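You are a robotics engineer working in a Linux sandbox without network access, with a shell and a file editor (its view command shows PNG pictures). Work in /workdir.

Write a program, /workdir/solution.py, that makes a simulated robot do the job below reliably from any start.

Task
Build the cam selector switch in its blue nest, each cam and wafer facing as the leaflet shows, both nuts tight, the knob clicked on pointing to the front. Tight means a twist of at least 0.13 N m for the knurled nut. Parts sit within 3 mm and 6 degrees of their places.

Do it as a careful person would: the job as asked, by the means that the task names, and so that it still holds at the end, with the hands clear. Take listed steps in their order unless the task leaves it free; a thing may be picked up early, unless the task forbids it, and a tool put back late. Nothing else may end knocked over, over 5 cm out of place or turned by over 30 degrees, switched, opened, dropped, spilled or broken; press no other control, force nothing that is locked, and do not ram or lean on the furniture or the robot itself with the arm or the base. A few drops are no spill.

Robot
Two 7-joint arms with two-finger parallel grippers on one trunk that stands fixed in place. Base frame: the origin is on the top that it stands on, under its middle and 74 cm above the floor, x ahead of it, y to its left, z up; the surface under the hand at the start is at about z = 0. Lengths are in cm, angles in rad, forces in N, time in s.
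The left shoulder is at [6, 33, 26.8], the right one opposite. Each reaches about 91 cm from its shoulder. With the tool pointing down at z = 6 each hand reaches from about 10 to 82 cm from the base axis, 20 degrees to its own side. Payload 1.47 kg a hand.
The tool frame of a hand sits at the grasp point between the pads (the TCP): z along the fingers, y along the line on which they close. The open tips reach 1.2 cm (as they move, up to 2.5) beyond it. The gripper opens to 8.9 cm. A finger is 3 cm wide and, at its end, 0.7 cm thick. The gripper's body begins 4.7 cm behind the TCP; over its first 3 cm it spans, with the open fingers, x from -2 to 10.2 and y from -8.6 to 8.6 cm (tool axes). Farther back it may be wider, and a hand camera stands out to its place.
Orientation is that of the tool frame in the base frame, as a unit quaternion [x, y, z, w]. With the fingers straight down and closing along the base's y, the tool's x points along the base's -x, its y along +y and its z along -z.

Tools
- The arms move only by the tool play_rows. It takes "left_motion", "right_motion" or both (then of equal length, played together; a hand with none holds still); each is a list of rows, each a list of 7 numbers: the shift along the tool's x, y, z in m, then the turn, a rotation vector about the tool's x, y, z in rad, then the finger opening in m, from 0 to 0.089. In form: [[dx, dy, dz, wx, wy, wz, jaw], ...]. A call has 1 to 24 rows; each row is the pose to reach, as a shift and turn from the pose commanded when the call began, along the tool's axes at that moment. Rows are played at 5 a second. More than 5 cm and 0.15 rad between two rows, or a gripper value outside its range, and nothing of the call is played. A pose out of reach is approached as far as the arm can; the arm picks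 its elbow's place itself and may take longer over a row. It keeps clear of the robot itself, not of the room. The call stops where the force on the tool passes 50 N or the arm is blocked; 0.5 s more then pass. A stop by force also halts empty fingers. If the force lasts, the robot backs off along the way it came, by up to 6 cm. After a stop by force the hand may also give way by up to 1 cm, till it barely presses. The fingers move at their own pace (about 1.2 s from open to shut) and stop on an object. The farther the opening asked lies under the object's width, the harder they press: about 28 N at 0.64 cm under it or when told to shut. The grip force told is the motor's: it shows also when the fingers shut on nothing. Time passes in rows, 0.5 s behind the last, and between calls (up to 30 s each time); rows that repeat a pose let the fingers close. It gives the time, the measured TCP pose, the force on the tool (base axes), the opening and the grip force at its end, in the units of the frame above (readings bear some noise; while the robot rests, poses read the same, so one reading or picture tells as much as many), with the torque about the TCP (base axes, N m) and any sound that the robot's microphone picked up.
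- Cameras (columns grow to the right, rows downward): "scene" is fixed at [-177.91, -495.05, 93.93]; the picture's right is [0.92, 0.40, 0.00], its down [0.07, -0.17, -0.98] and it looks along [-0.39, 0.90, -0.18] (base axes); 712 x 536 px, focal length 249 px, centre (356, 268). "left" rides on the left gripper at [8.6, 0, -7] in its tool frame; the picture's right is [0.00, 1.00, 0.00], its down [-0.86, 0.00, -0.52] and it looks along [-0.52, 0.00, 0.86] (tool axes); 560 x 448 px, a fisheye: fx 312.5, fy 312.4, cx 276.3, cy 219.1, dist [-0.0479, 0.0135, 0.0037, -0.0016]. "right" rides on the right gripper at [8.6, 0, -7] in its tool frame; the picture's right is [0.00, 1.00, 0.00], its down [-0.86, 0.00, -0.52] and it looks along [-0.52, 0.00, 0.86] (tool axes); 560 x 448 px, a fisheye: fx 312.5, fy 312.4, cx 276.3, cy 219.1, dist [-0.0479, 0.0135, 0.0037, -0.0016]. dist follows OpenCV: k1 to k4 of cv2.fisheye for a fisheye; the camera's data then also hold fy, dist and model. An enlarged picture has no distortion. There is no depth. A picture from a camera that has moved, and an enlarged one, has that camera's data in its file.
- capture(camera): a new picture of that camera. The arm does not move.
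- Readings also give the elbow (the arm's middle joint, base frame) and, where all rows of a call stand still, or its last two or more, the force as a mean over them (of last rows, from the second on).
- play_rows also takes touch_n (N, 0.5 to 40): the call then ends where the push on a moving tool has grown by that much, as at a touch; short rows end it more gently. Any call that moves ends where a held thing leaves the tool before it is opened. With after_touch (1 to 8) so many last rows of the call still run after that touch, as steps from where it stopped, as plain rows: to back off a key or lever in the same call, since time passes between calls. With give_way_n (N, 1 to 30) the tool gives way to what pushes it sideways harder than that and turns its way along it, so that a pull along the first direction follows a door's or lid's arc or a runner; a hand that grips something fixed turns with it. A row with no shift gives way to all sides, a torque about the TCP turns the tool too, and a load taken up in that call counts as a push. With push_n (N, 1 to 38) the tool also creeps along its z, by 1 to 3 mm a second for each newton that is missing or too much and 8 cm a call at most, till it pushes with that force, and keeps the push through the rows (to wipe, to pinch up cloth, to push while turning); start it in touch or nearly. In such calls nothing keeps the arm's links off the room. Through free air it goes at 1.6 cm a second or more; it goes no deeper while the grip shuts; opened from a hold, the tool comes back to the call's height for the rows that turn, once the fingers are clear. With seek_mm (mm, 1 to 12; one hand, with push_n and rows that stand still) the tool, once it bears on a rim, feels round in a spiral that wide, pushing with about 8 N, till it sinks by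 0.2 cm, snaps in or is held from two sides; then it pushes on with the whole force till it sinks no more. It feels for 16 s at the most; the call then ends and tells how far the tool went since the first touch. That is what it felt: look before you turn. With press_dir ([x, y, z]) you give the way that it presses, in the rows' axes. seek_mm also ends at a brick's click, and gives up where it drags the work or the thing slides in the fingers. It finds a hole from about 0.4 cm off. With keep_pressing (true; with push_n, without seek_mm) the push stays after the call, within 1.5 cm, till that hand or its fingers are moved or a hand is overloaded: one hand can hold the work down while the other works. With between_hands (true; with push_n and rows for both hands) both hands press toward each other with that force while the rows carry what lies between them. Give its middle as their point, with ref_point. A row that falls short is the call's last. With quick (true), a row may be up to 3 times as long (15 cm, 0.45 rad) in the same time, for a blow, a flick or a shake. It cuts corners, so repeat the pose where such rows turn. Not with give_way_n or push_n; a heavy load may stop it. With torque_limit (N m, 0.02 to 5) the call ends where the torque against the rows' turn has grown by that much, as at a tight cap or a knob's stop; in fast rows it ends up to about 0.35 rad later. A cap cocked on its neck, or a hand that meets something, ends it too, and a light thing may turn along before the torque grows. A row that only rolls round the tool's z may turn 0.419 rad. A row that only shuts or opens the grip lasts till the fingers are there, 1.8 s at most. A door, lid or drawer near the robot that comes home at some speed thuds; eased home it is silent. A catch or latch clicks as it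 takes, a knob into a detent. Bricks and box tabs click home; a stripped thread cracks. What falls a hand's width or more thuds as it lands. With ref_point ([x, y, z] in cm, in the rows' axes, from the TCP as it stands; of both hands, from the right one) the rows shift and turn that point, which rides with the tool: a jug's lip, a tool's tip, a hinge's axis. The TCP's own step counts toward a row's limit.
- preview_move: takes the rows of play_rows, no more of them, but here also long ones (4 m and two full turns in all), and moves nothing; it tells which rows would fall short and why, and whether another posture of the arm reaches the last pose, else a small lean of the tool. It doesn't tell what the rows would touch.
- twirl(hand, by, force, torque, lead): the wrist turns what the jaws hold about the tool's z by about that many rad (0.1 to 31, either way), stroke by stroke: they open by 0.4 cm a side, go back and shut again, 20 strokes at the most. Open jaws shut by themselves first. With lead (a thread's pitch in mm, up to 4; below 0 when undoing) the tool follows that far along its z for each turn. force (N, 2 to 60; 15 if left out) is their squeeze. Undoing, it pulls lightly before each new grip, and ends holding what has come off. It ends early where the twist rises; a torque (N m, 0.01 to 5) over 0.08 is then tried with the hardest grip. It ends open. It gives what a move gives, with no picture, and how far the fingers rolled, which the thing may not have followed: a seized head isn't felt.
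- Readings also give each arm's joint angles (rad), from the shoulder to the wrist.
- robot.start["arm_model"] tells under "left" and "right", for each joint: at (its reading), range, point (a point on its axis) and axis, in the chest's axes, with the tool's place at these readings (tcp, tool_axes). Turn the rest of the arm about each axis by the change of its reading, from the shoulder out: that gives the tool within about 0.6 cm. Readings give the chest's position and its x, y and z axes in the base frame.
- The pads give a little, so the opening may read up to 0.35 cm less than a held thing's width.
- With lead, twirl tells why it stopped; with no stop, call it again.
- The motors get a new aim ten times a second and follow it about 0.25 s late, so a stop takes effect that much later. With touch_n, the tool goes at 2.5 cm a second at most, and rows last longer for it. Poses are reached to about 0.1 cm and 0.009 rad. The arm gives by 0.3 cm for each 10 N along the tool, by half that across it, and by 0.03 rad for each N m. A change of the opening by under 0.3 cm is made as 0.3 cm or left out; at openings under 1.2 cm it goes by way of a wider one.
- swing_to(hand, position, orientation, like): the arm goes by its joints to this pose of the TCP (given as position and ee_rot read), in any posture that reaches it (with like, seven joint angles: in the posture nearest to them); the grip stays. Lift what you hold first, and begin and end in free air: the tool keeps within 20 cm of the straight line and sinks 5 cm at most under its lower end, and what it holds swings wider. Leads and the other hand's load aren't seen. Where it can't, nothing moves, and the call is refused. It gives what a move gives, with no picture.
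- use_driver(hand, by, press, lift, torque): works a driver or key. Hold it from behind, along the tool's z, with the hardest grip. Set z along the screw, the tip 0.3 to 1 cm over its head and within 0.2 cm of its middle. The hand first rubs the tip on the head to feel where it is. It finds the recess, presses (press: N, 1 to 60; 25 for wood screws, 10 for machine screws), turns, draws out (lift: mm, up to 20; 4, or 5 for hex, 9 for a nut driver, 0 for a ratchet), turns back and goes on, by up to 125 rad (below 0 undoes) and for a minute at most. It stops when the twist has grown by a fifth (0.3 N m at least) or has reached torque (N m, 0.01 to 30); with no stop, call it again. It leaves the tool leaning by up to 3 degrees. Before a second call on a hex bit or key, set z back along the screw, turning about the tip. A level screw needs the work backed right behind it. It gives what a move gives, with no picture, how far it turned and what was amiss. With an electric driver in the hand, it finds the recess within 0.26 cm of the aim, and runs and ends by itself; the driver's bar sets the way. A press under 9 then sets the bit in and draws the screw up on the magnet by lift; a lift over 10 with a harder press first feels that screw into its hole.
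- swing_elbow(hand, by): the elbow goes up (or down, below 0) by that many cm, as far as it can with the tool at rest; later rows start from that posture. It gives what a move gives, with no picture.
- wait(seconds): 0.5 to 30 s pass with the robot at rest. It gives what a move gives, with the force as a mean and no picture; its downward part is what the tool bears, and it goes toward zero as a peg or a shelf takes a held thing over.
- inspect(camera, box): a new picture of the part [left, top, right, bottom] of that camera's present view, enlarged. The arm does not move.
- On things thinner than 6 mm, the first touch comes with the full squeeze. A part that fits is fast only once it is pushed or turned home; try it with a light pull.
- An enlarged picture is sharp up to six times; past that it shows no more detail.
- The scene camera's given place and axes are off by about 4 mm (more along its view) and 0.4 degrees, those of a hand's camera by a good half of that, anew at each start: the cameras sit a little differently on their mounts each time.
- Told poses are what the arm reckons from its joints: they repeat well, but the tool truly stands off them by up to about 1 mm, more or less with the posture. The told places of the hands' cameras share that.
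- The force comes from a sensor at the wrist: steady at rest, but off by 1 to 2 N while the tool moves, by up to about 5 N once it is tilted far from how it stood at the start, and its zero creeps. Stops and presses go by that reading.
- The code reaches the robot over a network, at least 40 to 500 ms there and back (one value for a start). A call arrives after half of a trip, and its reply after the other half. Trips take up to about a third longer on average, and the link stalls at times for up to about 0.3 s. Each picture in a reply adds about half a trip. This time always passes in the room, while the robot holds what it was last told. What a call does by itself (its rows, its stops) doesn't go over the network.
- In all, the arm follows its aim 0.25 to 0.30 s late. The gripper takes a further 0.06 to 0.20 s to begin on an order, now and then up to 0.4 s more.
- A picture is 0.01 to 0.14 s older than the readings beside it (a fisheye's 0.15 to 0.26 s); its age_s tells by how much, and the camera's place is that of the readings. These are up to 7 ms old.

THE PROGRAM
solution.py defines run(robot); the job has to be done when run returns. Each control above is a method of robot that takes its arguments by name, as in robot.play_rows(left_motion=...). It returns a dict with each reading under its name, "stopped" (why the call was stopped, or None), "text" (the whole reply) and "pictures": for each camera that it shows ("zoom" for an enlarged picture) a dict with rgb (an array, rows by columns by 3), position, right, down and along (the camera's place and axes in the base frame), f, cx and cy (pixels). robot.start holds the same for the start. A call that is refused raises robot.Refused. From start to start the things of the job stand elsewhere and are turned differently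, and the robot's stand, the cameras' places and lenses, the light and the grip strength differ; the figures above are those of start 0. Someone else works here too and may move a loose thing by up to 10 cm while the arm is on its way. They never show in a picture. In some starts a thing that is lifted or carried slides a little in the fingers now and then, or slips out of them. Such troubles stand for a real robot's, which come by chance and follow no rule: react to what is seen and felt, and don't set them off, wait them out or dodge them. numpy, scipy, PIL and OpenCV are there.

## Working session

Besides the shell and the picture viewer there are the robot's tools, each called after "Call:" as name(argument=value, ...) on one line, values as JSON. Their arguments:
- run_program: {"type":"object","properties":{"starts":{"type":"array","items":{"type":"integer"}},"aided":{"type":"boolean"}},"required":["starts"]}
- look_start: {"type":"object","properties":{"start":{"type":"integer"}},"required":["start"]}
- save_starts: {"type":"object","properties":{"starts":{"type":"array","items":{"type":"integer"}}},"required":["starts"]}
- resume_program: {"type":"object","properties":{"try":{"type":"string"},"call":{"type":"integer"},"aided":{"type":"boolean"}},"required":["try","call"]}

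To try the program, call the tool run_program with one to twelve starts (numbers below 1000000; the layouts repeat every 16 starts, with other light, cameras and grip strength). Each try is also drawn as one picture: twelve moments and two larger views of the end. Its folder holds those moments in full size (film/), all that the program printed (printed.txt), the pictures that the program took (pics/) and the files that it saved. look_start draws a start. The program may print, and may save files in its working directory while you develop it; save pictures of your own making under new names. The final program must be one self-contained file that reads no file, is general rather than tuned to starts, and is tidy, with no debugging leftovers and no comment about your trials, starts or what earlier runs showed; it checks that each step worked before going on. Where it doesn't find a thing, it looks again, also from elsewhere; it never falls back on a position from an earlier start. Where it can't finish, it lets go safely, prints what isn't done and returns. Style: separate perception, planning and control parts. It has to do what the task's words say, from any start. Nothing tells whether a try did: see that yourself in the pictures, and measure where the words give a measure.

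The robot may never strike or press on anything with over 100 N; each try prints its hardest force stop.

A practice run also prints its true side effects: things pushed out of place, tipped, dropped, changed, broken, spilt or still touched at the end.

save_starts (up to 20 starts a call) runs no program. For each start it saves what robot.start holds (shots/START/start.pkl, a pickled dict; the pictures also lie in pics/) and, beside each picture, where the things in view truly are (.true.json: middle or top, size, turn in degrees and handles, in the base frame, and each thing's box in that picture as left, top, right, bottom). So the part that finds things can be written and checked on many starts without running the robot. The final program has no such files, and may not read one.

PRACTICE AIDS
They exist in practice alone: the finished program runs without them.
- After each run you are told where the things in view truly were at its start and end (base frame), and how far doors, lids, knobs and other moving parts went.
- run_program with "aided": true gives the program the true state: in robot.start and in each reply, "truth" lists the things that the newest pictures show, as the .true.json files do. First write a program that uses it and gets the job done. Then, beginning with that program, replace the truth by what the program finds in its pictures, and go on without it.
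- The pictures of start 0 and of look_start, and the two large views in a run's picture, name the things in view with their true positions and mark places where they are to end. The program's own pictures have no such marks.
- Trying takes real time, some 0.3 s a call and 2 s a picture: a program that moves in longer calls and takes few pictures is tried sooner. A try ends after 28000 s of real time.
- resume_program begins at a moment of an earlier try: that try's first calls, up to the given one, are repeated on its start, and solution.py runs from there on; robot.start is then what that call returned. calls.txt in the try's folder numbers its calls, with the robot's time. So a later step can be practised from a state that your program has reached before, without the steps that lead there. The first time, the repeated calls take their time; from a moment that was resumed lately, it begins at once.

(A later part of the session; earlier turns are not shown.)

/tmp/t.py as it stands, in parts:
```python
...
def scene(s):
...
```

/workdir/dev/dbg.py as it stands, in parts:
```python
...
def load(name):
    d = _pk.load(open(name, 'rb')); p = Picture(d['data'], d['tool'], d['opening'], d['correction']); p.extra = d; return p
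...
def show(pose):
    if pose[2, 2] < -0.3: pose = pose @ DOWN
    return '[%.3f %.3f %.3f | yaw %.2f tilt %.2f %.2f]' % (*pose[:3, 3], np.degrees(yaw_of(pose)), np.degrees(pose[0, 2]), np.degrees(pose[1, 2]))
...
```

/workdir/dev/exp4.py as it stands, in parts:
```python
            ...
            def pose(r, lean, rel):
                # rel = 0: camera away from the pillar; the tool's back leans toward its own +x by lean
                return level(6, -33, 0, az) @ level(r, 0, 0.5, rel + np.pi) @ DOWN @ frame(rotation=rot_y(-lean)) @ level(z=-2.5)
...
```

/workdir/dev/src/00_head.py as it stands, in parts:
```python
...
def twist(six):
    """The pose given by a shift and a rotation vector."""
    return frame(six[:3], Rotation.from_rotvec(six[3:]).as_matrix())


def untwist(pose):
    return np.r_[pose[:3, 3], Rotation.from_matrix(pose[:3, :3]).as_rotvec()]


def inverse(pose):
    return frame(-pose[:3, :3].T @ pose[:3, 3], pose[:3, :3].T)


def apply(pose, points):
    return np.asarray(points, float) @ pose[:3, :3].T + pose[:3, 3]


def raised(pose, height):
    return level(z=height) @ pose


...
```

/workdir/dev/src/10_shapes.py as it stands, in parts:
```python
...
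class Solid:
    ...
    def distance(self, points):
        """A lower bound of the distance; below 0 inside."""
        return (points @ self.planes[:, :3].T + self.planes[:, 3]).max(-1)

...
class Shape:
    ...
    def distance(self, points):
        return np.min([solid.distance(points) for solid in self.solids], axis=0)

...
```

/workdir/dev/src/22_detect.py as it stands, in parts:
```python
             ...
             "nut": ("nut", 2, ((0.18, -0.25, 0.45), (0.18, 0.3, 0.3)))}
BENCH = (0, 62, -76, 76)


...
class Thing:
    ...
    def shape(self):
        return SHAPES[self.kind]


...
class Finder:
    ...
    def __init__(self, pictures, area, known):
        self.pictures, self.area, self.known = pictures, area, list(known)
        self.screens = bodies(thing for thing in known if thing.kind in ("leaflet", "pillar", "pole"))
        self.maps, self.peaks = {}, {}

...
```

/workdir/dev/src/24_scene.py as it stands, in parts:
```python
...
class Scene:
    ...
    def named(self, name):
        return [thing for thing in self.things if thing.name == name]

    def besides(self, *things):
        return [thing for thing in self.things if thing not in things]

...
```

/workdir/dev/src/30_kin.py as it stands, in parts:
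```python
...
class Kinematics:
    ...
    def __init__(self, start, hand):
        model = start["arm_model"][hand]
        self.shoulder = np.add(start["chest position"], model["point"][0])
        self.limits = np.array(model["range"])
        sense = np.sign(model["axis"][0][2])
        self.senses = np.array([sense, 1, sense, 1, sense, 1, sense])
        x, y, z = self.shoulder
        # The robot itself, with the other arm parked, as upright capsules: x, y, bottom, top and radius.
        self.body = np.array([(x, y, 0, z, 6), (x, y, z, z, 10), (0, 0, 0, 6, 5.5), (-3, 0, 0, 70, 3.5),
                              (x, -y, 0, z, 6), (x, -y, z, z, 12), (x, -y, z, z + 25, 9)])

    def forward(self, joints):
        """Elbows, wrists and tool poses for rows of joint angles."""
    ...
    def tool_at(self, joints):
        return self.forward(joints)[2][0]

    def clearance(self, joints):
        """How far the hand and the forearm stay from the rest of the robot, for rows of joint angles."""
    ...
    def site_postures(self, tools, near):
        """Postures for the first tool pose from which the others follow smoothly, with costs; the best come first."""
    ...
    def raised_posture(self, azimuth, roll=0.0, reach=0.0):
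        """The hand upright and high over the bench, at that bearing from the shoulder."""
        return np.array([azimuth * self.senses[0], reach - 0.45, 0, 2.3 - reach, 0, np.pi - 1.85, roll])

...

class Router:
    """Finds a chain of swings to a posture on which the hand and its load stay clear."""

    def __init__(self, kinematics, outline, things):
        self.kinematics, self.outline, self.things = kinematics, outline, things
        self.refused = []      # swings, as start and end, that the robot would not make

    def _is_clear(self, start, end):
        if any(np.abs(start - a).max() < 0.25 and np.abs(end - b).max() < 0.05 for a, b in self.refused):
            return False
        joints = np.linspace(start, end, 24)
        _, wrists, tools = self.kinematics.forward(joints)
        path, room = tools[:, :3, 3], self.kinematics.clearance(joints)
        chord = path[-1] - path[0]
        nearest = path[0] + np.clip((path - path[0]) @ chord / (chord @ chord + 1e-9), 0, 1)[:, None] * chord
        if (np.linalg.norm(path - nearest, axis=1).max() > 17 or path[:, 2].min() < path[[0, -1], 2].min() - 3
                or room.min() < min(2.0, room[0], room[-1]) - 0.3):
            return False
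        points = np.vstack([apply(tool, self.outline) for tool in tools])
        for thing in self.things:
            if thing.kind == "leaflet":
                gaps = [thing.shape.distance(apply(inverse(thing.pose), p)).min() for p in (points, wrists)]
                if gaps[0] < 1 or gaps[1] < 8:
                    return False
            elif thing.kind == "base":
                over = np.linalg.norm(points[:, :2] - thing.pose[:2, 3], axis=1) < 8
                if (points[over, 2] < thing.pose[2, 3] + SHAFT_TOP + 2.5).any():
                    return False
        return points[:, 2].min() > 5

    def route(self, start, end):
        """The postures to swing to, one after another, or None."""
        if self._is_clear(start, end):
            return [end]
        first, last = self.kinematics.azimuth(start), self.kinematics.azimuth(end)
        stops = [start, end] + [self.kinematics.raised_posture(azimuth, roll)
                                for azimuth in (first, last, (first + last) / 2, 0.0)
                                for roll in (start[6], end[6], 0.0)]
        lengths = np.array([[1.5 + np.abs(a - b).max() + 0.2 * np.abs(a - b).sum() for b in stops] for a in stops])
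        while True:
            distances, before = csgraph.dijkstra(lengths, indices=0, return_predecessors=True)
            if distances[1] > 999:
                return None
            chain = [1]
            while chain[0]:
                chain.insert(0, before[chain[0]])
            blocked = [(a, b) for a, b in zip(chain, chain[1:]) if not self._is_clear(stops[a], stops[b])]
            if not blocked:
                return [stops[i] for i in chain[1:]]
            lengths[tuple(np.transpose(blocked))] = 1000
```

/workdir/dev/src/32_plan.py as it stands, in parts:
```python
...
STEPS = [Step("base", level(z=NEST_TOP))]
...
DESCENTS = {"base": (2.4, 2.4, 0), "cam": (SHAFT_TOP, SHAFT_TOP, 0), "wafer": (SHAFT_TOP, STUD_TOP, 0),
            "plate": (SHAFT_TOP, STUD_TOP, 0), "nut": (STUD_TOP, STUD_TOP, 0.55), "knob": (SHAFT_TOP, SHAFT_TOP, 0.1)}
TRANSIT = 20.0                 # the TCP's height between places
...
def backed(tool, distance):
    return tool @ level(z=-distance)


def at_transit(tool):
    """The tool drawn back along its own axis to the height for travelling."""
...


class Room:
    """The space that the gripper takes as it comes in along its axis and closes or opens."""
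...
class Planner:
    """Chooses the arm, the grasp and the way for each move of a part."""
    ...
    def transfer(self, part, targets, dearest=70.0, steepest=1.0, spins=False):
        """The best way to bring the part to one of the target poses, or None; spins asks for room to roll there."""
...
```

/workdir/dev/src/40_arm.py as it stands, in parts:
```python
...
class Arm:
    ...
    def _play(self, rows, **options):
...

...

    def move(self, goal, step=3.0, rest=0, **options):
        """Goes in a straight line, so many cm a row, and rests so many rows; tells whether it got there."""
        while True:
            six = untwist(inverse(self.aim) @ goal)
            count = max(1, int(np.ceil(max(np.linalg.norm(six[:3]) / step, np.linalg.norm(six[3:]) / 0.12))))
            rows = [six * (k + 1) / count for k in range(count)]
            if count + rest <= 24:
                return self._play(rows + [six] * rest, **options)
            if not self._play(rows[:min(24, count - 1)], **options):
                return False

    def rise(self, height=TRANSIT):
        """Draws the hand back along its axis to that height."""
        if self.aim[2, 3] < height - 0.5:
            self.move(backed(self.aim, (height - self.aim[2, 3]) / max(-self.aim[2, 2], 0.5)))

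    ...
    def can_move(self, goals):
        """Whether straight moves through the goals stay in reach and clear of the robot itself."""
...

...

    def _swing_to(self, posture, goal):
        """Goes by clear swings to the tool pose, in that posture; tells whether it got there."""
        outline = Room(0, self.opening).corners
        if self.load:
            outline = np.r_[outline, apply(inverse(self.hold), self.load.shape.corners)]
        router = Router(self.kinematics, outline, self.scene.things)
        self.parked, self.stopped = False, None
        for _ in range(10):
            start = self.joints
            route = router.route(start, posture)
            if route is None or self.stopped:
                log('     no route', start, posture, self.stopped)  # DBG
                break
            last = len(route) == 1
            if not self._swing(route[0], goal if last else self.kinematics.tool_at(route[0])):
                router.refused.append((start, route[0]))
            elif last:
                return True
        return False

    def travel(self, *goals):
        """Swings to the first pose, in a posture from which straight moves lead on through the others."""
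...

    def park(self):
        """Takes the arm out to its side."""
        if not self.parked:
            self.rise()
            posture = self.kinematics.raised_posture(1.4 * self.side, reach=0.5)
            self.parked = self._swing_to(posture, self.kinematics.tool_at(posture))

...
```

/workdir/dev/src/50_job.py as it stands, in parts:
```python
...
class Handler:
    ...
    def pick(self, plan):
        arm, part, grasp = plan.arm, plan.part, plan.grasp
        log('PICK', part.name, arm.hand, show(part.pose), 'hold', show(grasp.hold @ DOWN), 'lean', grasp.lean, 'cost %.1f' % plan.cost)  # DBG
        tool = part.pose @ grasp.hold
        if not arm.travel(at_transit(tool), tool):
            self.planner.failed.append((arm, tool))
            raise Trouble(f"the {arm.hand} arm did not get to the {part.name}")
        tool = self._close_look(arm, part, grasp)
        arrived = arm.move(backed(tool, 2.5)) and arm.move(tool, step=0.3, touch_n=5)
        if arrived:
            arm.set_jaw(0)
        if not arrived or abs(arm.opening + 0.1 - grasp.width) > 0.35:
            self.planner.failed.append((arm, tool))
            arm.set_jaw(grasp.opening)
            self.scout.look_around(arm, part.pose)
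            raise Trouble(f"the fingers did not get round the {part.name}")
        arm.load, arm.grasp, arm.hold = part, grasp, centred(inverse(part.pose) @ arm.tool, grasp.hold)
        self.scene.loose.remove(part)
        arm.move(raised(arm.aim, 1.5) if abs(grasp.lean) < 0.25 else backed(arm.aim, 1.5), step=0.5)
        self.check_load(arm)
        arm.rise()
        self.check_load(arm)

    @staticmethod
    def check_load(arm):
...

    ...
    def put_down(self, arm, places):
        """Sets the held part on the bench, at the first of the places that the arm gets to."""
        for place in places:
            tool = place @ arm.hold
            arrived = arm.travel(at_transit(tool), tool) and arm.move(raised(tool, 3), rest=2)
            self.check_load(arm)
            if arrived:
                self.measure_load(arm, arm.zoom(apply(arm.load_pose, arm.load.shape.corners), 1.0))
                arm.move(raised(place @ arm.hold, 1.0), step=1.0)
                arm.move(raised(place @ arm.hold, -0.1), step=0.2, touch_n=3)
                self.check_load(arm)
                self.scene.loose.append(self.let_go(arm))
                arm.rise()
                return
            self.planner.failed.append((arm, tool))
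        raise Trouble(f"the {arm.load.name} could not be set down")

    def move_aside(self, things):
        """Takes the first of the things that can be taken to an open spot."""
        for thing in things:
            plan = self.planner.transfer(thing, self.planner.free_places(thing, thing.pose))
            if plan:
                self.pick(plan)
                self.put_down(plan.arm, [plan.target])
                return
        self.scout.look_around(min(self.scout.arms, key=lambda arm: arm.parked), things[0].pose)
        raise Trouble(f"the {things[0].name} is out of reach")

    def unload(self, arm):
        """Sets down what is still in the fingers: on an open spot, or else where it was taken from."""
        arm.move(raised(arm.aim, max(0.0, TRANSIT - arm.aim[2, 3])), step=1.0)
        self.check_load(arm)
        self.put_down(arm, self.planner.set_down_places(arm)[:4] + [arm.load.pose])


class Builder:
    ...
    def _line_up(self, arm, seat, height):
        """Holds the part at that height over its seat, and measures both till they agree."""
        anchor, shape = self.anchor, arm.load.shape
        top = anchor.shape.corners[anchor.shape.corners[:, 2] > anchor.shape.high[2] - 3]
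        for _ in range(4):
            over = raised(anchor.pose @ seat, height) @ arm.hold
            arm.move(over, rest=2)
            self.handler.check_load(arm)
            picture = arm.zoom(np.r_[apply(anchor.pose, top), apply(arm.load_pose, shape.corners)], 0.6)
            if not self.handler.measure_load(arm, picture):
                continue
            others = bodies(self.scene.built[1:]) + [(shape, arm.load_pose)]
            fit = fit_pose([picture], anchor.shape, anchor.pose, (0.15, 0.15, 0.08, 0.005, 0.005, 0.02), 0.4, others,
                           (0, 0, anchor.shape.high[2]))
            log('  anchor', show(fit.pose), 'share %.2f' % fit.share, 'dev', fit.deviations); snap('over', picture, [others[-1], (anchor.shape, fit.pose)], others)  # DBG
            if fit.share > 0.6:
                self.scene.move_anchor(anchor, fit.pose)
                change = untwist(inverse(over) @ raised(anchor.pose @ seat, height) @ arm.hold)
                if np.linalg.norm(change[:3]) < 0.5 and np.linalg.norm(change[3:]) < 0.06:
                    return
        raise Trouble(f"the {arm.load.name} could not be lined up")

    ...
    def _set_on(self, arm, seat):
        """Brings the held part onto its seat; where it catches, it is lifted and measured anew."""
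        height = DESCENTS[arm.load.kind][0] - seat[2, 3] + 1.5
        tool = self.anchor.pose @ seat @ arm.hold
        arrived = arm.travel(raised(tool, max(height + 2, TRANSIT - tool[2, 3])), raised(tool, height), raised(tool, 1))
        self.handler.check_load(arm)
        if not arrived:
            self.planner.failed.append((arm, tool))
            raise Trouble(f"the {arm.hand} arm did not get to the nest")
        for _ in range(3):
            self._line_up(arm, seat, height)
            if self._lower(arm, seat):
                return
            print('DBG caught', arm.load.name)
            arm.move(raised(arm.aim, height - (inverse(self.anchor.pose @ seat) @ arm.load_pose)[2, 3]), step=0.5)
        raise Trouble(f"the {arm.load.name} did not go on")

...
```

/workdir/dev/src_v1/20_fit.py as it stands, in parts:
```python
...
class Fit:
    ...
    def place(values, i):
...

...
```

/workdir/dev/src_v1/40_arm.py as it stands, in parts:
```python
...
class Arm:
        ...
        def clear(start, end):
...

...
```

View /tmp/a.png

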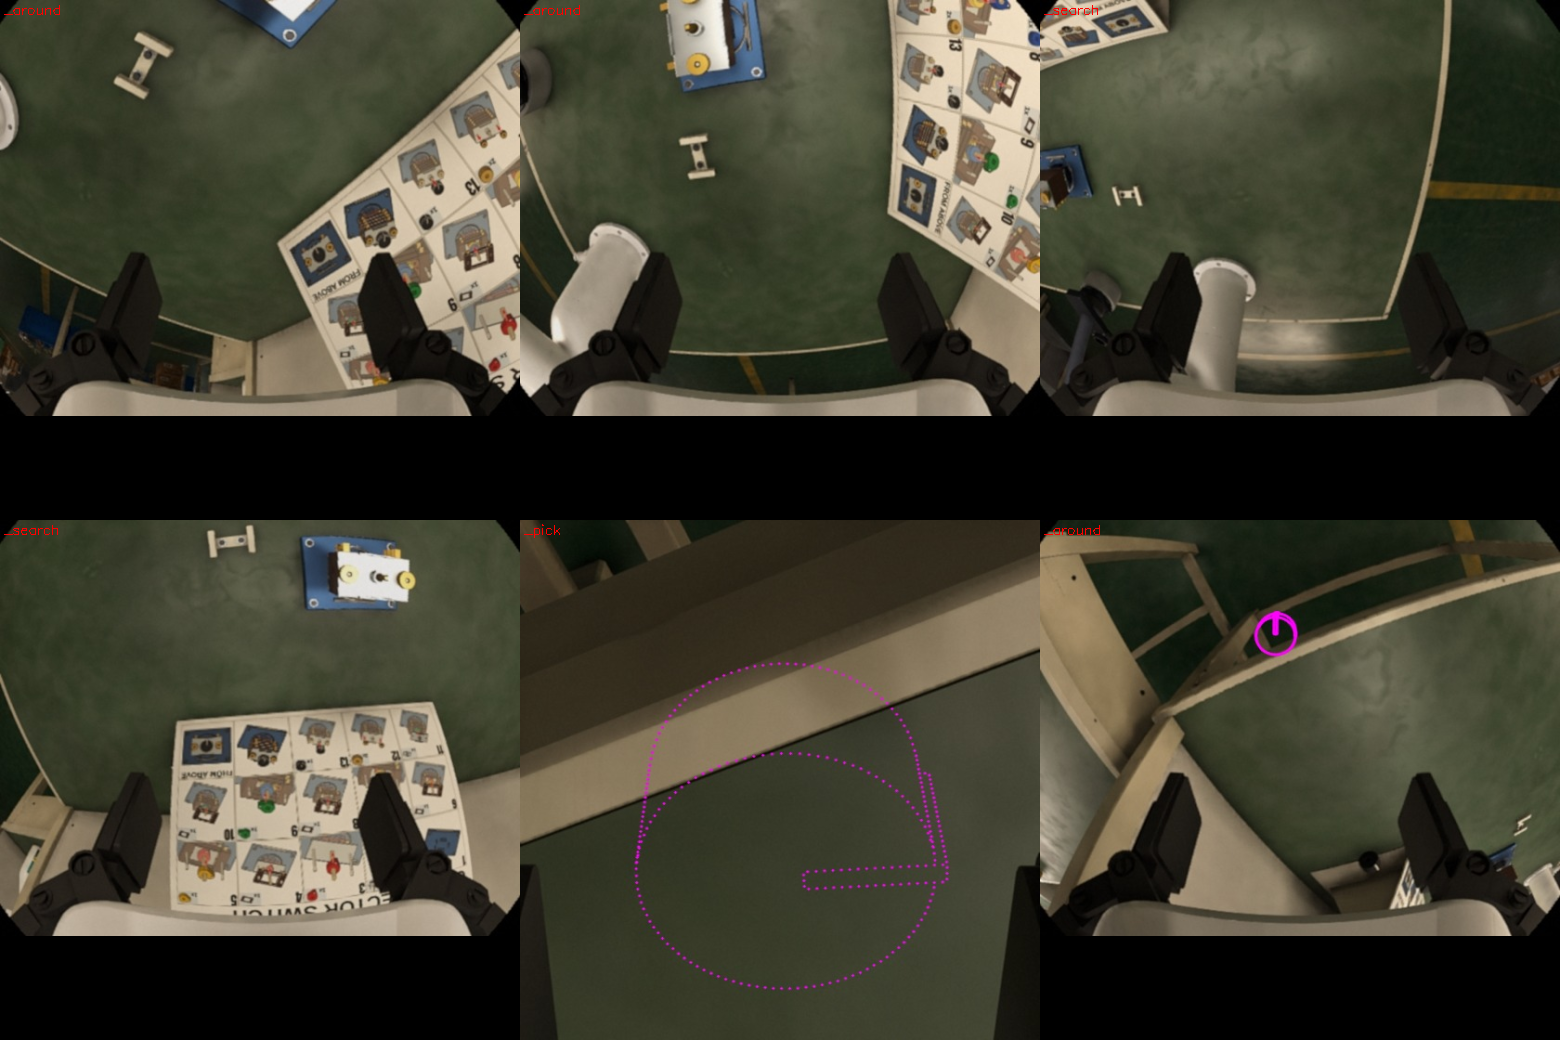

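```bash
cd /workdir/dev/src; python3 - <<'EOF'
p='30_kin.py'; s=open(p).read()
old=s[s.index("class Router:"):s.index("    def route(self, start, end):")]
new='''class Router:
    """Finds ways to a posture on which the hand and its load, given by their outline, stay clear."""

    FLOOR = 3.2                # the least height at which anything passes over the bench

    def __init__(self, kinematics, outline, things):
        self.kinematics, self.outline = kinematics, outline
        self.leaflets = [thing for thing in things if thing.kind == "leaflet"]
        # What can be passed over, as upright cylinders: x, y, radius and top.
        self.humps = np.reshape([(*thing.pose[:2, 3], thing.shape.radius + 2,
                                  apply(thing.pose, thing.shape.corners)[:, 2].max() + 1.4)
                                 for thing in things if thing.kind not in TALL], (-1, 4))
        self.refused = []      # swings, as start and end, that the robot would not make

    def _headroom(self, tool):
        """How far the outline is above the least height at which it may pass that place."""
        points = apply(tool, self.outline)
        over = np.linalg.norm(points[:, None, :2] - self.humps[:, :2], axis=2) < self.humps[:, 2]
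        return (points[:, 2] - (over * self.humps[:, 3]).max(1, initial=self.FLOOR)).min()

    def _meets_leaflet(self, points, margin):
        return any(thing.shape.distance(apply(inverse(thing.pose), points)).min() < margin for thing in self.leaflets)

    def low_way(self, start, end, first, last):
        """Tool poses from the first to the last that follow the swing between two postures, but as low as may be."""
        shares = np.linspace(0, 1, 20)
        tools = self.kinematics.forward(start + shares[:, None] * (end - start))[2]
        errors = np.array([untwist(inverse(tools[0]) @ first), untwist(inverse(tools[-1]) @ last)])
        way = [tool @ twist(np.array([1 - share, share]) @ errors) for share, tool in zip(shares, tools)]
        heights = ndimage.maximum_filter1d([tool[2, 3] - self._headroom(tool) for tool in way], 3)
        way = [raised(tool, height - tool[2, 3]) for tool, height in zip(way, heights)]
        return None if self._meets_leaflet(np.vstack([apply(tool, self.outline) for tool in way]), 1.5) else way + [last]

    def _is_clear(self, start, end):
        if any(np.abs(start - a).max() < 0.25 and np.abs(end - b).max() < 0.05 for a, b in self.refused):
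            return False
        joints = np.linspace(start, end, 24)
        _, wrists, tools = self.kinematics.forward(joints)
        path, room = tools[:, :3, 3], self.kinematics.clearance(joints)
        chord = path[-1] - path[0]
        nearest = path[0] + np.clip((path - path[0]) @ chord / (chord @ chord + 1e-9), 0, 1)[:, None] * chord
        return (np.linalg.norm(path - nearest, axis=1).max() < 17 and path[:, 2].min() > path[[0, -1], 2].min() - 3
                and room.min() > min(2.0, room[0], room[-1]) - 0.3 and not self._meets_leaflet(wrists, 8)
                and not self._meets_leaflet(np.vstack([apply(tool, self.outline) for tool in tools]), 1)
                and min(map(self._headroom, tools)) > 1)

'''
s=s.replace(old,new)
s=s.replace("(x, -y, z, z, 12), (x, -y, z, z + 25, 9)])","(x, -y, z, z, 13), (x, -y, z, z + 15, 10)])")
open(p,'w').write(s)

p='22_detect.py'; s=open(p).read()
s=s.replace('''BENCH = (0, 62, -76, 76)
''','''TALL = ("leaflet", "pillar", "pole")
BENCH = (0, 62, -76, 76)
''').replace('if thing.kind in ("leaflet", "pillar", "pole"))','if thing.kind in TALL)')
open(p,'w').write(s)

p='40_arm.py'; s=open(p).read()
old=s[s.index("    def move(self, goal, step=3.0"):s.index("    def rise(self")]
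new='''    def follow(self, goals, step=3.0, rest=0, **options):
        """Goes through the poses, so many cm a row, and rests so many rows; tells whether it got to the last."""
        poses = [self.aim, *goals]
        legs = np.array([untwist(inverse(a) @ b) for a, b in zip(poses, goals)])
        lengths = np.maximum(np.linalg.norm(legs[:, :3], axis=1) / step, np.linalg.norm(legs[:, 3:], axis=1) / 0.13)
        marks = np.r_[0, np.cumsum(lengths + 1e-6)]
        places = np.interp(np.linspace(0, marks[-1], int(np.ceil(marks[-1])) + 1), marks, range(len(marks)))
        way = [poses[int(place)] @ twist(legs[int(place)] * (place % 1)) for place in places[1:-1]]
        way += [goals[-1]] * (1 + rest)
        return all(self._play([untwist(inverse(self.aim) @ pose) for pose in way[first:first + 24]], **options)
                   for first in range(0, len(way), 24))

    def move(self, goal, step=3.0, rest=0, **options):
        return self.follow([goal], step, rest, **options)

'''
s=s.replace(old,new)
old=s[s.index("    def _swing_to(self"):s.index("        self.parked, self.stopped = False, None")]
new='''    def _router(self):
        outline = Room(0, self.opening).corners
        if self.load:
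            outline = np.r_[outline, apply(inverse(self.hold), self.load.shape.corners)]
        return Router(self.kinematics, outline, self.scene.things)

    def _swing_to(self, posture, goal):
        """Goes by clear swings to the tool pose, in that posture; tells whether it got there."""
        router = self._router()
'''
s=s.replace(old,new)
s=s.replace('''    def park(self):''','''    def carry(self, goal, onward):
        """Takes the load to a tool pose from which it can go on; low over the bench, where a fall does no harm."""
        for _, posture in self.kinematics.site_postures([goal, onward], self.joints):
            way = self._router().low_way(self.joints, posture, self.aim, goal)
            if way and self.can_move(way + [onward]):
                return self.follow(way, step=2.5)
        print('DBG high carry', self.load.name)
        return self.travel(raised(goal, max(2.0, TRANSIT - goal[2, 3])), goal, onward) and self.move(goal)

    def park(self):''')
s=s.replace("reach=0.5)","reach=0.8)")
s=s.replace('''        """Draws the hand back along its axis to that height."""
        if self.aim[2, 3] < height - 0.5:
''','''        """Draws the hand back along its axis to that height."""
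        if self.aim[2, 3] < height - 0.5:
''')
open(p,'w').write(s)

p='50_job.py'; s=open(p).read()
s=s.replace('''        arm.move(raised(arm.aim, 1.5) if abs(grasp.lean) < 0.25 else backed(arm.aim, 1.5), step=0.5)
        self.check_load(arm)
        arm.rise()
        self.check_load(arm)
''','''        arm.move(raised(arm.aim, 3.0) if abs(grasp.lean) < 0.25 else backed(arm.aim, 3.5), step=0.75)
        self.check_load(arm)
''')
s=s.replace("arrived = arm.travel(at_transit(tool), tool) and arm.move(raised(tool, 3), rest=2)","arrived = arm.carry(raised(tool, 3), tool) and arm.move(arm.aim)")
s=s.replace("arrived = arm.travel(raised(tool, max(height + 2, TRANSIT - tool[2, 3])), raised(tool, height), raised(tool, 1))","arrived = arm.carry(raised(tool, height), raised(tool, 1))")
s=s.replace('''        arm.move(raised(arm.aim, max(0.0, TRANSIT - arm.aim[2, 3])), step=1.0)
        self.check_load(arm)
        self.put_down''','''        self.put_down''')
s=s.replace("arm.move(over, rest=2)","arm.move(over, rest=1)")
open(p,'w').write(s)
EOF
cd /workdir; dev/build.sh; python3 /tmp/t.py 6 0 9; cat > /tmp/r.py <<'EOF'
__name__='x'; exec(open('/tmp/t.py').read())
sc=scene(0); b=sc.named('base')[0]; sc.loose.remove(b); b.pose=sc.named('nest')[0].pose@STEPS[0].seat; sc.built.append(b)
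P=Planner(sc,arms)
for a in arms: print(show(a.kinematics.tool_at(a.kinematics.raised_posture(1.4,reach=0.8))))
for step in STEPS[1:3]+STEPS[-2:]:
    part=sc.named(step.name)[0]; plan=P.transfer(part,[b.pose@step.seat]); k=plan.arm.kinematics; g=plan.grasp
    pick=raised(part.pose@g.hold,3); goal=raised(plan.target@g.hold, DESCENTS[part.kind][0]-step.seat[2,3]+1.5)
    q0=k.site_postures([pick],plan.arm.joints)[0][1]; q1=k.site_postures([goal],q0)[0][1]
    R=Router(k,np.r_[Room(0,g.width).corners,apply(inverse(g.hold),part.shape.corners)],sc.besides(part))
    t=time.time(); w=R.low_way(q0,q1,pick,goal); print(step.name,time.time()-t)
    print(np.array([(T@inverse(g.hold))[:3,3] for T in w]).T.round(1))
EOF
python3 /tmp/r.py
```

```text
1849 solution.py
start 6
  red cam    RELOCATE left cost 18.5 lean 0.5 gcost 11.9 yaw -30 lift 0.0 gap 0.45  3.8s [  8.5 -25.2]
  blue cam   RELOCATE right cost 14.0 lean 0.5 gcost 11.9 yaw -158 lift 0.0 gap 0.45  3.2s [ 19.5 -38. ]
  green cam  RELOCATE left cost 12.1 lean -0.1 gcost 9.6 yaw 90 lift 0.0 gap 0.45  9.7s [ 20.5 -19.3]
  knob       RELOCATE right cost 7.2 lean 0.4 gcost 6.4 yaw -90 lift 0.0 gap 0.85  1.9s [ 16.3 -47.7]
start 0
  blue cam   RELOCATE left cost 12.4 lean 0.3 gcost 11.1 yaw -90 lift 0.0 gap 0.45  3.1s [ 19.  -31.5]
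start 9
  red cam    RELOCATE left cost 9.3 lean 0.3 gcost 7.1 yaw -7 lift 0.0 gap 0.45  3.7s [ 12.8 -19.5]
  wafer      RELOCATE right cost 10.3 lean -0.4 gcost 9.3 yaw 0 lift 0.0 gap 0.45  1.1s [18.9 23.5]
  wafer      RELOCATE right cost 14.1 lean -0.5 gcost 11.7 yaw 0 lift 0.0 gap 0.45  0.8s [22.  39.3]
[15.807 89.809 25.844 | yaw -99.79 tilt -0.00 -0.00]
[15.807 23.809 25.844 | yaw -99.79 tilt -0.00 -0.00]
red cam 0.003473997116088867
[[ 31.8  32.   32.2  32.4  32.5  32.6  32.7  32.7  32.7  32.7  32.6  32.5  32.4  32.3  32.1  31.9  31.6  31.3  31.   30.7  30.7]
 [-18.1 -17.4 -16.6 -15.9 -15.1 -14.3 -13.5 -12.7 -11.9 -11.1 -10.3  -9.4  -8.6  -7.8  -7.   -6.2  -5.4  -4.5  -3.7  -2.9  -2.9]
 [  3.2   3.2   5.2   5.2   5.2   5.3   5.3   5.3  12.4  12.8  12.8  12.8  12.8  12.8  12.8  12.8  12.8  12.8  12.8  12.8  12.9]]
wafer 0.0032968521118164062
[[15.4 16.8 18.2 19.5 20.8 22.  23.1 24.1 25.1 25.9 26.7 27.5 28.1 28.7 29.2 29.6 30.  30.3 30.5 30.7 30.7]
 [20.3 19.4 18.3 17.3 16.1 15.  13.7 12.5 11.2 10.   8.7  7.3  6.   4.7  3.4  2.1  0.8 -0.5 -1.7 -2.9 -2.9]
 [ 3.2  3.2  3.3  3.3  3.3  8.3  8.3  8.3  8.2  8.2 12.7 12.7 12.8 12.8 12.8 12.8 12.8 12.8 12.8 12.8 12.9]]
nut 0.003162860870361328
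[[ 44.2  43.7  43.2  42.6  42.1  41.5  40.9  40.3  39.7  39.   38.3  37.6  36.8  36.1  35.2  34.4  33.5  32.6  31.6  30.6  30.6]
 [-19.7 -19.  -18.3 -17.6 -16.9 -16.2 -15.5 -14.7 -14.  -13.3 -12.5 -11.8 -11.1 -10.4  -9.6  -8.9  -8.2  -7.6  -6.9  -6.2  -6.2]
 [  3.2   3.2   3.2   3.2   5.6   5.6   5.7   5.7   5.8   5.8   5.8   5.8   5.8  12.5  12.8  12.8  12.8  12.8  12.8  12.8  11.2]]
knob 0.0033261775970458984
[[ 25.3  26.8  28.2  29.6  31.   32.3  33.4  34.4  35.3  36.   36.5  36.8  36.9  36.8  36.4  35.7  34.9  33.7  32.3  30.7  30.7]
 [-43.2 -42.4 -41.3 -40.1 -38.7 -37.1 -35.3 -33.4 -31.3 -29.1 -26.7 -24.2 -21.7 -19.  -16.3 -13.6 -10.9  -8.2  -5.5  -2.9  -2.9]
 [  3.3   3.3   3.3   3.3   3.4   3.4   3.4   3.4   3.4   3.4   3.4   3.4   3.4   5.8   6.   12.   12.8  12.8  12.8  12.8  12.9]]
```

Call:
run_program(starts=[33,35,36,38,40,41])

```text
start 33: the program ran to its end; ended at 1253 s after 806 calls; force stops 0; side effects: none; picture: runs/021_start33/film.png
truly, at the start (base frame, cm): oven thermostat middle [14.0, -7.8, 5.1], turned -141.0 degrees; red switch cam middle [20.7, -24.2, 0.5], turned -13.0 degrees; contact wafer middle [24.0, 7.6, 0.5], turned -95.0 degrees; yellow switch cam middle [33.4, -43.7, 0.5], turned 171.0 degrees; contact wafer middle [34.2, 6.3, 0.5], turned -101.0 degrees; blue switch cam middle [13.2, -45.5, 0.5], turned -79.0 degrees; contact wafer middle [22.1, 20.2, 0.5], turned -112.0 degrees; green switch cam middle [27.5, -41.1, 0.5], turned 52.0 degrees; contact wafer middle [37.3, 23.2, 0.5], turned -82.0 degrees; selector front plate middle [42.4, -16.9, 0.7], turned -68.0 degrees; knurled nut middle [34.5, -25.7, 0.6], turned -108.0 degrees; knurled nut middle [26.4, -35.1, 0.6], turned -128.0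 degrees; selector knob middle [41.0, -53.7, 1.0], turned -118.0 degrees; selector switch leaflet middle [59.8, -20.7, 13.3], turned -94.0 degrees
truly, at the end (base frame, cm): oven thermostat middle [30.7, -13.0, 6.3], turned -92.0 degrees; contact wafer middle [30.0, -13.0, 5.7], turned -92.0 degrees; contact wafer middle [30.0, -13.0, 4.6], turned -93.0 degrees; contact wafer middle [30.0, -13.0, 6.8], turned -92.0 degrees; contact wafer middle [30.0, -13.0, 7.9], turned -93.0 degrees; selector front plate middle [30.5, -13.0, 9.2], turned -92.0 degrees; knurled nut middle [30.6, -9.7, 9.3], turned -33.0 degrees; knurled nut middle [30.4, -16.3, 9.3], turned -60.0 degrees; selector knob middle [35.0, -27.7, 1.8], turned -69.0 degrees
DBG base seated 134 s
DBG slid red cam [ 0.004  0.075 -0.018 -0.043  0.014 -0.127] 1.00
DBG red cam seated 173 s
DBG wafer seated 209 s
DBG yellow cam seated 247 s
Trying again: the wafer is not where it was seen.
DBG wafer seated 301 s
DBG slipped blue cam [27.730 -48.420 4.060 | yaw 153.16 tilt 24.19 -12.17] t 324
Trying again: the blue cam slipped out of the fingers.
DBG blue cam seated 366 s
DBG wafer seated 401 s
DBG green cam seated 433 s
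DBG wafer seated 469 s
DBG plate seated 499 s
DBG caught nut
DBG tight 9 [0.17 0.17 0.19 0.2 ]
DBG nut seated 623 s
DBG tight 6 [0.13 0.14 0.19 0.19]
DBG nut seated 773 s
DBG high carry knob
DBG slid knob [-0.004 -0.103 -0.084 -0.004 -0.009  0.081] 0.89
Trying again: the knob could not be lined up.
DBG slid knob [-0.025  0.019  0.019  0.003  0.011  0.085] 0.96
DBG slid knob [ 0.031  0.073 -0.022  0.003 -0.002 -0.136] 0.91
Trying again: the knob could not be lined up.
Trying again: the knob could not be lined up.
Trying again: the knob could not be lined up.
Trying again: the knob could not be lined up.
DBG slid knob [-0.002 -0.021  0.053 -0.001  0.002  0.147] 0.95
Trying again: the knob could not be lined up.
DBG slipped knob [34.920 -30.900 6.490 | yaw -42.92 tilt 0.30 -0.49] t 959
Trying again: the knob slipped out of the fingers.
Trying again: the knob is not where it was seen.
Trying again: the knob is not where it was seen.
Trying again: the knob is not where it was seen.
Trying again: the knob is not where it was seen.
Trying again: the knob is not where it was seen.
Trying again: the knob is not where it was seen.
Not finished: the knob could not be built in. Still to go on: knob.

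start 35: the program ran to its end; ended at 513 s after 313 calls; force stops 0; side effects: none; picture: runs/021_start35/film.png
truly, at the start (base frame, cm): oven thermostat middle [18.5, -6.3, 5.1], turned 55.0 degrees; red switch cam middle [14.4, -28.1, 0.5], turned -38.0 degrees; contact wafer middle [19.1, 6.0, 0.5], turned 117.0 degrees; yellow switch cam middle [40.5, -43.1, 0.5], turned -36.0 degrees; contact wafer middle [30.8, 10.0, 0.5], turned -102.0 degrees; blue switch cam middle [14.8, -35.6, 0.5], turned 83.0 degrees; contact wafer middle [13.7, 18.3, 0.5], turned 51.0 degrees; green switch cam middle [22.3, -39.0, 0.5], turned 104.0 degrees; contact wafer middle [53.4, 22.7, 0.5], turned -120.0 degrees; selector front plate middle [36.4, -2.7, 1.3], turned 83.0 degrees; knurled nut middle [21.7, -24.2, 0.6], turned -91.0 degrees; knurled nut middle [29.6, -32.0, 0.6], turned -127.0 degrees; selector knob middle [41.4, -49.9, 1.0], turned 76.0 degrees; selector switch leaflet middle [59.2, -23.2, 13.3], turned -84.0 degrees
truly, at the end (base frame, cm): oven thermostat middle [30.8, -13.0, 6.3], turned -90.0 degrees; red switch cam middle [30.2, -13.0, 4.6], turned 179.0 degrees; yellow switch cam middle [30.6, -12.6, 5.7], turned 90.0 degrees; blue switch cam middle [14.8, -35.6, 0.5], turned 83.0 degrees; green switch cam middle [22.3, -39.0, 0.5], turned 104.0 degrees; knurled nut middle [21.7, -24.2, 0.6], turned -91.0 degrees; knurled nut middle [29.6, -32.0, 0.6], turned -127.0 degrees; selector knob middle [41.4, -49.9, 1.0], turned 76.0 degrees
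DBG high carry base
DBG base seated 142 s
Trying again: the red cam is not where it was seen.
DBG red cam seated 189 s
DBG wafer seated 226 s
DBG yellow cam seated 267 s
DBG wafer seated 302 s
Trying again: the fingers did not get round the blue cam.
Trying again: the right arm did not get to the blue cam.
Trying again: the fingers did not get round the blue cam.
Trying again: the fingers did not get round the blue cam.
Trying again: the right arm did not get to the blue cam.
Trying again: the fingers did not get round the blue cam.
Trying again: the fingers did not get round the blue cam.
Trying again: the right arm did not get to the blue cam.
Trying again: the fingers did not get round the blue cam.
Trying again: the blue cam is out of reach.
Trying again: the blue cam is out of reach.
Trying again: the right arm did not get to the blue cam.
Not finished: the blue cam could not be built in. Still to go on: blue cam, wafer, green cam, wafer, plate, nut, nut, knob.

start 36: the program ran to its end; ended at 317 s after 202 calls; force stops 0; side effects: none; picture: runs/021_start36/film.png
truly, at the start (base frame, cm): oven thermostat middle [18.5, -7.3, 5.1], turned 49.0 degrees; red switch cam middle [15.1, -34.3, 0.5], turned 107.0 degrees; contact wafer middle [19.0, 8.9, 0.5], turned 58.0 degrees; yellow switch cam middle [33.5, -54.6, 0.5], turned -5.0 degrees; contact wafer middle [41.7, 5.7, 0.5], turned -79.0 degrees; blue switch cam middle [20.3, -48.8, 0.5], turned 145.0 degrees; contact wafer middle [21.9, 24.6, 0.5], turned -114.0 degrees; green switch cam middle [19.8, -32.1, 0.5], turned 102.0 degrees; contact wafer middle [36.9, 27.6, 0.5], turned -62.0 degrees; selector front plate middle [27.4, -26.1, 1.9], turned 50.0 degrees; knurled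 nut middle [36.3, -29.0, 0.6], turned 74.0 degrees; knurled nut middle [30.5, -36.1, 0.6], turned 133.0 degrees; selector knob middle [23.8, -55.5, 1.0], turned -108.0 degrees; selector switch leaflet middle [56.4, -30.6, 13.3], turned -105.0 degrees
truly, at the end (base frame, cm): oven thermostat middle [30.7, -18.0, 6.3], turned -90.0 degrees; red switch cam middle [15.1, -34.3, 0.5], turned 107.0 degrees; contact wafer middle [19.0, 8.9, 0.5], turned 58.0 degrees; contact wafer middle [41.7, 5.7, 0.5], turned -79.0 degrees; blue switch cam middle [20.3, -48.8, 0.5], turned 145.0 degrees; contact wafer middle [21.9, 24.6, 0.5], turned -114.0 degrees; green switch cam middle [19.8, -32.1, 0.5], turned 102.0 degrees; contact wafer middle [36.9, 27.6, 0.5], turned -62.0 degrees; selector front plate middle [27.4, -26.1, 1.9], turned 50.0 degrees; knurled nut middle [36.3, -29.0, 0.6], turned 74.0 degrees; knurled nut middle [30.5, -36.1, 0.6], turned 133.0 degrees; selector knob middle [23.8, -55.5, 1.0], turned -108.0 degrees
DBG high carry base
DBG base seated 136 s
Trying again: the left arm did not get to the red cam.
Trying again: the right arm did not get to the red cam.
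Trying again: the left arm did not get to the red cam.
Trying again: the right arm did not get to the red cam.
Trying again: the right arm did not get to the red cam.
Trying again: the left arm did not get to the red cam.
Trying again: the right arm did not get to the red cam.
Trying again: the left arm did not get to the red cam.
Trying again: the right arm did not get to the red cam.
Trying again: the left arm did not get to the red cam.
Trying again: the right arm did not get to the red cam.
Trying again: the right arm did not get to the red cam.
Not finished: the red cam could not be built in. Still to go on: red cam, wafer, yellow cam, wafer, blue cam, wafer, green cam, wafer, plate, nut, nut, knob.

start 38: the program ran to its end; ended at 320 s after 156 calls; force stops 0; side effects: none; picture: runs/021_start38/film.png
truly, at the start (base frame, cm): oven thermostat middle [27.5, 6.0, 5.1], turned -99.0 degrees; red switch cam middle [8.8, -25.2, 0.5], turned -56.0 degrees; contact wafer middle [12.0, 19.9, 0.5], turned -82.0 degrees; yellow switch cam middle [29.0, -41.5, 0.5], turned -95.0 degrees; contact wafer middle [26.2, 20.6, 0.5], turned -94.0 degrees; blue switch cam middle [19.5, -38.0, 0.5], turned -74.0 degrees; contact wafer middle [23.8, 31.4, 0.5], turned -83.0 degrees; green switch cam middle [21.0, -19.1, 0.5], turned -7.0 degrees; contact wafer middle [38.2, 33.7, 0.5], turned -62.0 degrees; selector front plate middle [11.3, -5.8, 0.7], turned 99.0 degrees; knurled nut middle [37.4, -10.1, 0.6], turned -76.0 degrees; knurled nut middle [33.2, -27.3, 0.6], turned -66.0 degrees; selector knob middle [16.2, -47.4, 1.0], turned -109.0 degrees; selector switch leaflet middle [52.7, -5.2, 13.3], turned -85.0 degrees
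truly, at the end (base frame, cm): oven thermostat middle [25.7, -8.0, 6.3], turned -90.0 degrees; red switch cam middle [8.8, -25.2, 0.5], turned -56.0 degrees; contact wafer middle [12.0, 19.9, 0.5], turned -82.0 degrees; yellow switch cam middle [29.0, -41.5, 0.5], turned -95.0 degrees; contact wafer middle [26.2, 20.6, 0.5], turned -94.0 degrees; blue switch cam middle [19.5, -38.0, 0.5], turned -74.0 degrees; contact wafer middle [23.8, 31.4, 0.5], turned -83.0 degrees; green switch cam middle [21.0, -19.1, 0.5], turned -7.0 degrees; contact wafer middle [38.2, 33.7, 0.5], turned -62.0 degrees; selector front plate middle [11.3, -5.8, 0.7], turned 99.0 degrees; knurled nut middle [37.4, -10.1, 0.6], turned -76.0 degrees; knurled nut middle [33.2, -27.3, 0.6], turned -66.0 degrees; selector knob middle [16.2, -47.4, 1.0], turned -109.0 degrees
DBG base seated 146 s
Trying again: the left arm did not get to the red cam.
Trying again: the left arm did not get to the red cam.
Trying again: the right arm did not get to the red cam.
Trying again: the left arm did not get to the red cam.
Trying again: the left arm did not get to the red cam.
Trying again: the right arm did not get to the red cam.
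Trying again: the right arm did not get to the red cam.
Trying again: the left arm did not get to the red cam.
Trying again: the left arm did not get to the red cam.
Trying again: the left arm did not get to the red cam.
Trying again: the right arm did not get to the red cam.
Trying again: the right arm did not get to the red cam.
Not finished: the red cam could not be built in. Still to go on: red cam, wafer, yellow cam, wafer, blue cam, wafer, green cam, wafer, plate, nut, nut, knob.

start 40: the program ran to its end; ended at 1442 s after 843 calls; force stops 0; side effects: none; picture: runs/021_start40/film.png
truly, at the start (base frame, cm): oven thermostat middle [10.0, -17.9, 5.1], turned 17.0 degrees; red switch cam middle [16.8, -39.0, 0.5], turned -55.0 degrees; contact wafer middle [13.8, 4.6, 0.5], turned -73.0 degrees; yellow switch cam middle [33.0, -40.8, 0.5], turned -22.0 degrees; contact wafer middle [28.5, 6.2, 0.5], turned -130.0 degrees; blue switch cam middle [22.2, -49.8, 0.5], turned -122.0 degrees; contact wafer middle [15.9, 15.2, 0.5], turned 163.0 degrees; green switch cam middle [35.0, -46.0, 0.5], turned 97.0 degrees; contact wafer middle [34.9, 19.9, 0.5], turned -119.0 degrees; selector front plate middle [38.1, -54.3, 0.7], turned -42.0 degrees; knurled nut middle [25.2, -29.0, 0.6], turned -153.0 degrees; knurled nut middle [33.3, -35.7, 0.6], turned -118.0 degrees; selector knob middle [25.4, -56.3, 1.0], turned -107.0 degrees; selector switch leaflet middle [51.8, -12.8, 13.3], turned -104.0 degrees
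truly, at the end (base frame, cm): oven thermostat middle [25.7, -18.0, 6.3], turned -92.0 degrees; contact wafer middle [25.1, -18.0, 5.7], turned -92.0 degrees; yellow switch cam middle [25.5, -17.7, 5.7], turned 89.0 degrees; contact wafer middle [25.1, -18.0, 4.6], turned -92.0 degrees; contact wafer middle [25.1, -18.0, 6.8], turned -92.0 degrees; green switch cam middle [25.5, -18.4, 7.8], turned -91.0 degrees; contact wafer middle [25.0, -18.0, 7.9], turned -91.0 degrees; selector front plate middle [25.5, -18.0, 9.2], turned 89.0 degrees; knurled nut middle [25.6, -14.7, 9.3], turned -82.0 degrees; knurled nut middle [25.4, -21.3, 9.3], turned -137.0 degrees; selector knob middle [25.5, 1.5, 1.0], turned -92.0 degrees
DBG caught base
DBG base seated 202 s
DBG high carry red cam
DBG red cam seated 290 s
DBG wafer seated 339 s
DBG high carry yellow cam
DBG yellow cam seated 382 s
DBG wafer seated 430 s
DBG high carry blue cam
DBG blue cam seated 479 s
Trying again: the wafer is not where it was seen.
DBG wafer seated 537 s
DBG green cam seated 576 s
DBG wafer seated 622 s
DBG high carry plate
DBG plate seated 669 s
Trying again: the left arm did not get to the nut.
Trying again: the left arm did not get to the nut.
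DBG caught nut
DBG tight 8 [0.16 0.17 0.19 0.2 ]
DBG nut seated 864 s
DBG tight 6 [0.14 0.17 0.2  0.23]
DBG nut seated 1006 s
DBG high carry knob
Trying again: the knob could not be lined up.
Trying again: the knob could not be lined up.
Trying again: the knob could not be lined up.
Trying again: the knob could not be lined up.
Trying again: the knob could not be lined up.
Trying again: the knob could not be lined up.
Trying again: the knob could not be lined up.
Trying again: the knob could not be lined up.
Trying again: the knob could not be lined up.
Trying again: the knob could not be lined up.
Trying again: the knob could not be lined up.
Trying again: the knob could not be lined up.
Not finished: the knob could not be built in. Still to go on: knob.

start 41: the program ran to its end; ended at 1184 s after 839 calls; force stops 0; side effects: none; picture: runs/021_start41/film.png
truly, at the start (base frame, cm): oven thermostat middle [11.4, -8.5, 5.1], turned 171.0 degrees; red switch cam middle [12.9, -19.8, 0.5], turned -64.0 degrees; contact wafer middle [18.1, 23.8, 0.5], turned -100.0 degrees; yellow switch cam middle [26.9, -39.2, 0.5], turned -42.0 degrees; contact wafer middle [44.2, 26.5, 0.5], turned -45.0 degrees; blue switch cam middle [21.4, -22.4, 0.5], turned -140.0 degrees; contact wafer middle [21.5, 39.3, 0.5], turned -68.0 degrees; green switch cam middle [32.7, -28.8, 0.5], turned 59.0 degrees; contact wafer middle [33.7, 41.3, 0.5], turned -78.0 degrees; selector front plate middle [30.3, -23.4, 1.7], turned -56.0 degrees; knurled nut middle [34.6, -12.4, 0.6], turned -96.0 degrees; selector knob middle [32.9, -45.2, 1.0], turned -142.0 degrees; selector switch leaflet middle [48.4, -8.2, 13.3], turned -86.0 degrees
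truly, at the end (base frame, cm): oven thermostat middle [30.7, -3.0, 6.3], turned -92.0 degrees; contact wafer middle [30.0, -3.0, 5.7], turned -92.0 degrees; contact wafer middle [30.0, -3.0, 4.6], turned -92.0 degrees; contact wafer middle [30.0, -3.0, 7.9], turned -92.0 degrees; contact wafer middle [30.0, -3.0, 6.8], turned -92.0 degrees; selector front plate middle [30.5, -3.0, 9.2], turned -92.0 degrees; knurled nut middle [30.6, 0.3, 9.3], turned 59.0 degrees; knurled nut middle [30.4, -6.3, 9.3], turned -84.0 degrees; selector knob middle [26.9, 16.6, 1.0], turned 89.0 degrees
DBG base seated 127 s
DBG red cam seated 193 s
DBG high carry wafer
DBG wafer seated 237 s
DBG high carry yellow cam
DBG yellow cam seated 276 s
DBG wafer seated 310 s
DBG high carry blue cam
DBG blue cam seated 355 s
DBG high carry wafer
DBG wafer seated 392 s
DBG high carry green cam
DBG green cam seated 427 s
DBG high carry wafer
DBG wafer seated 501 s
DBG plate seated 539 s
DBG tight 27 [0.17 0.17 0.19 0.2 ]
DBG nut seated 674 s
DBG tight 10 [0.16 0.17 0.21 0.23]
DBG nut seated 824 s
DBG high carry knob
Trying again: the knob could not be lined up.
Trying again: the knob could not be lined up.
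Trying again: the knob could not be lined up.
Trying again: the knob could not be lined up.
DBG slipped knob [26.890 16.580 6.150 | yaw -0.80 tilt 0.35 0.23] t 940
Trying again: the knob slipped out of the fingers.
Trying again: the knob could not be lined up.
Trying again: the knob could not be lined up.
Trying again: the knob could not be lined up.
Trying again: the knob could not be lined up.
Trying again: the knob could not be lined up.
Trying again: the knob could not be lined up.
Trying again: the knob could not be lined up.
Trying again: the knob could not be lined up.
DBG slid knob [ 0.012 -0.035  0.053 -0.002 -0.004 -0.105] 0.81
Not finished: the knob could not be built in. Still to go on: knob.
```

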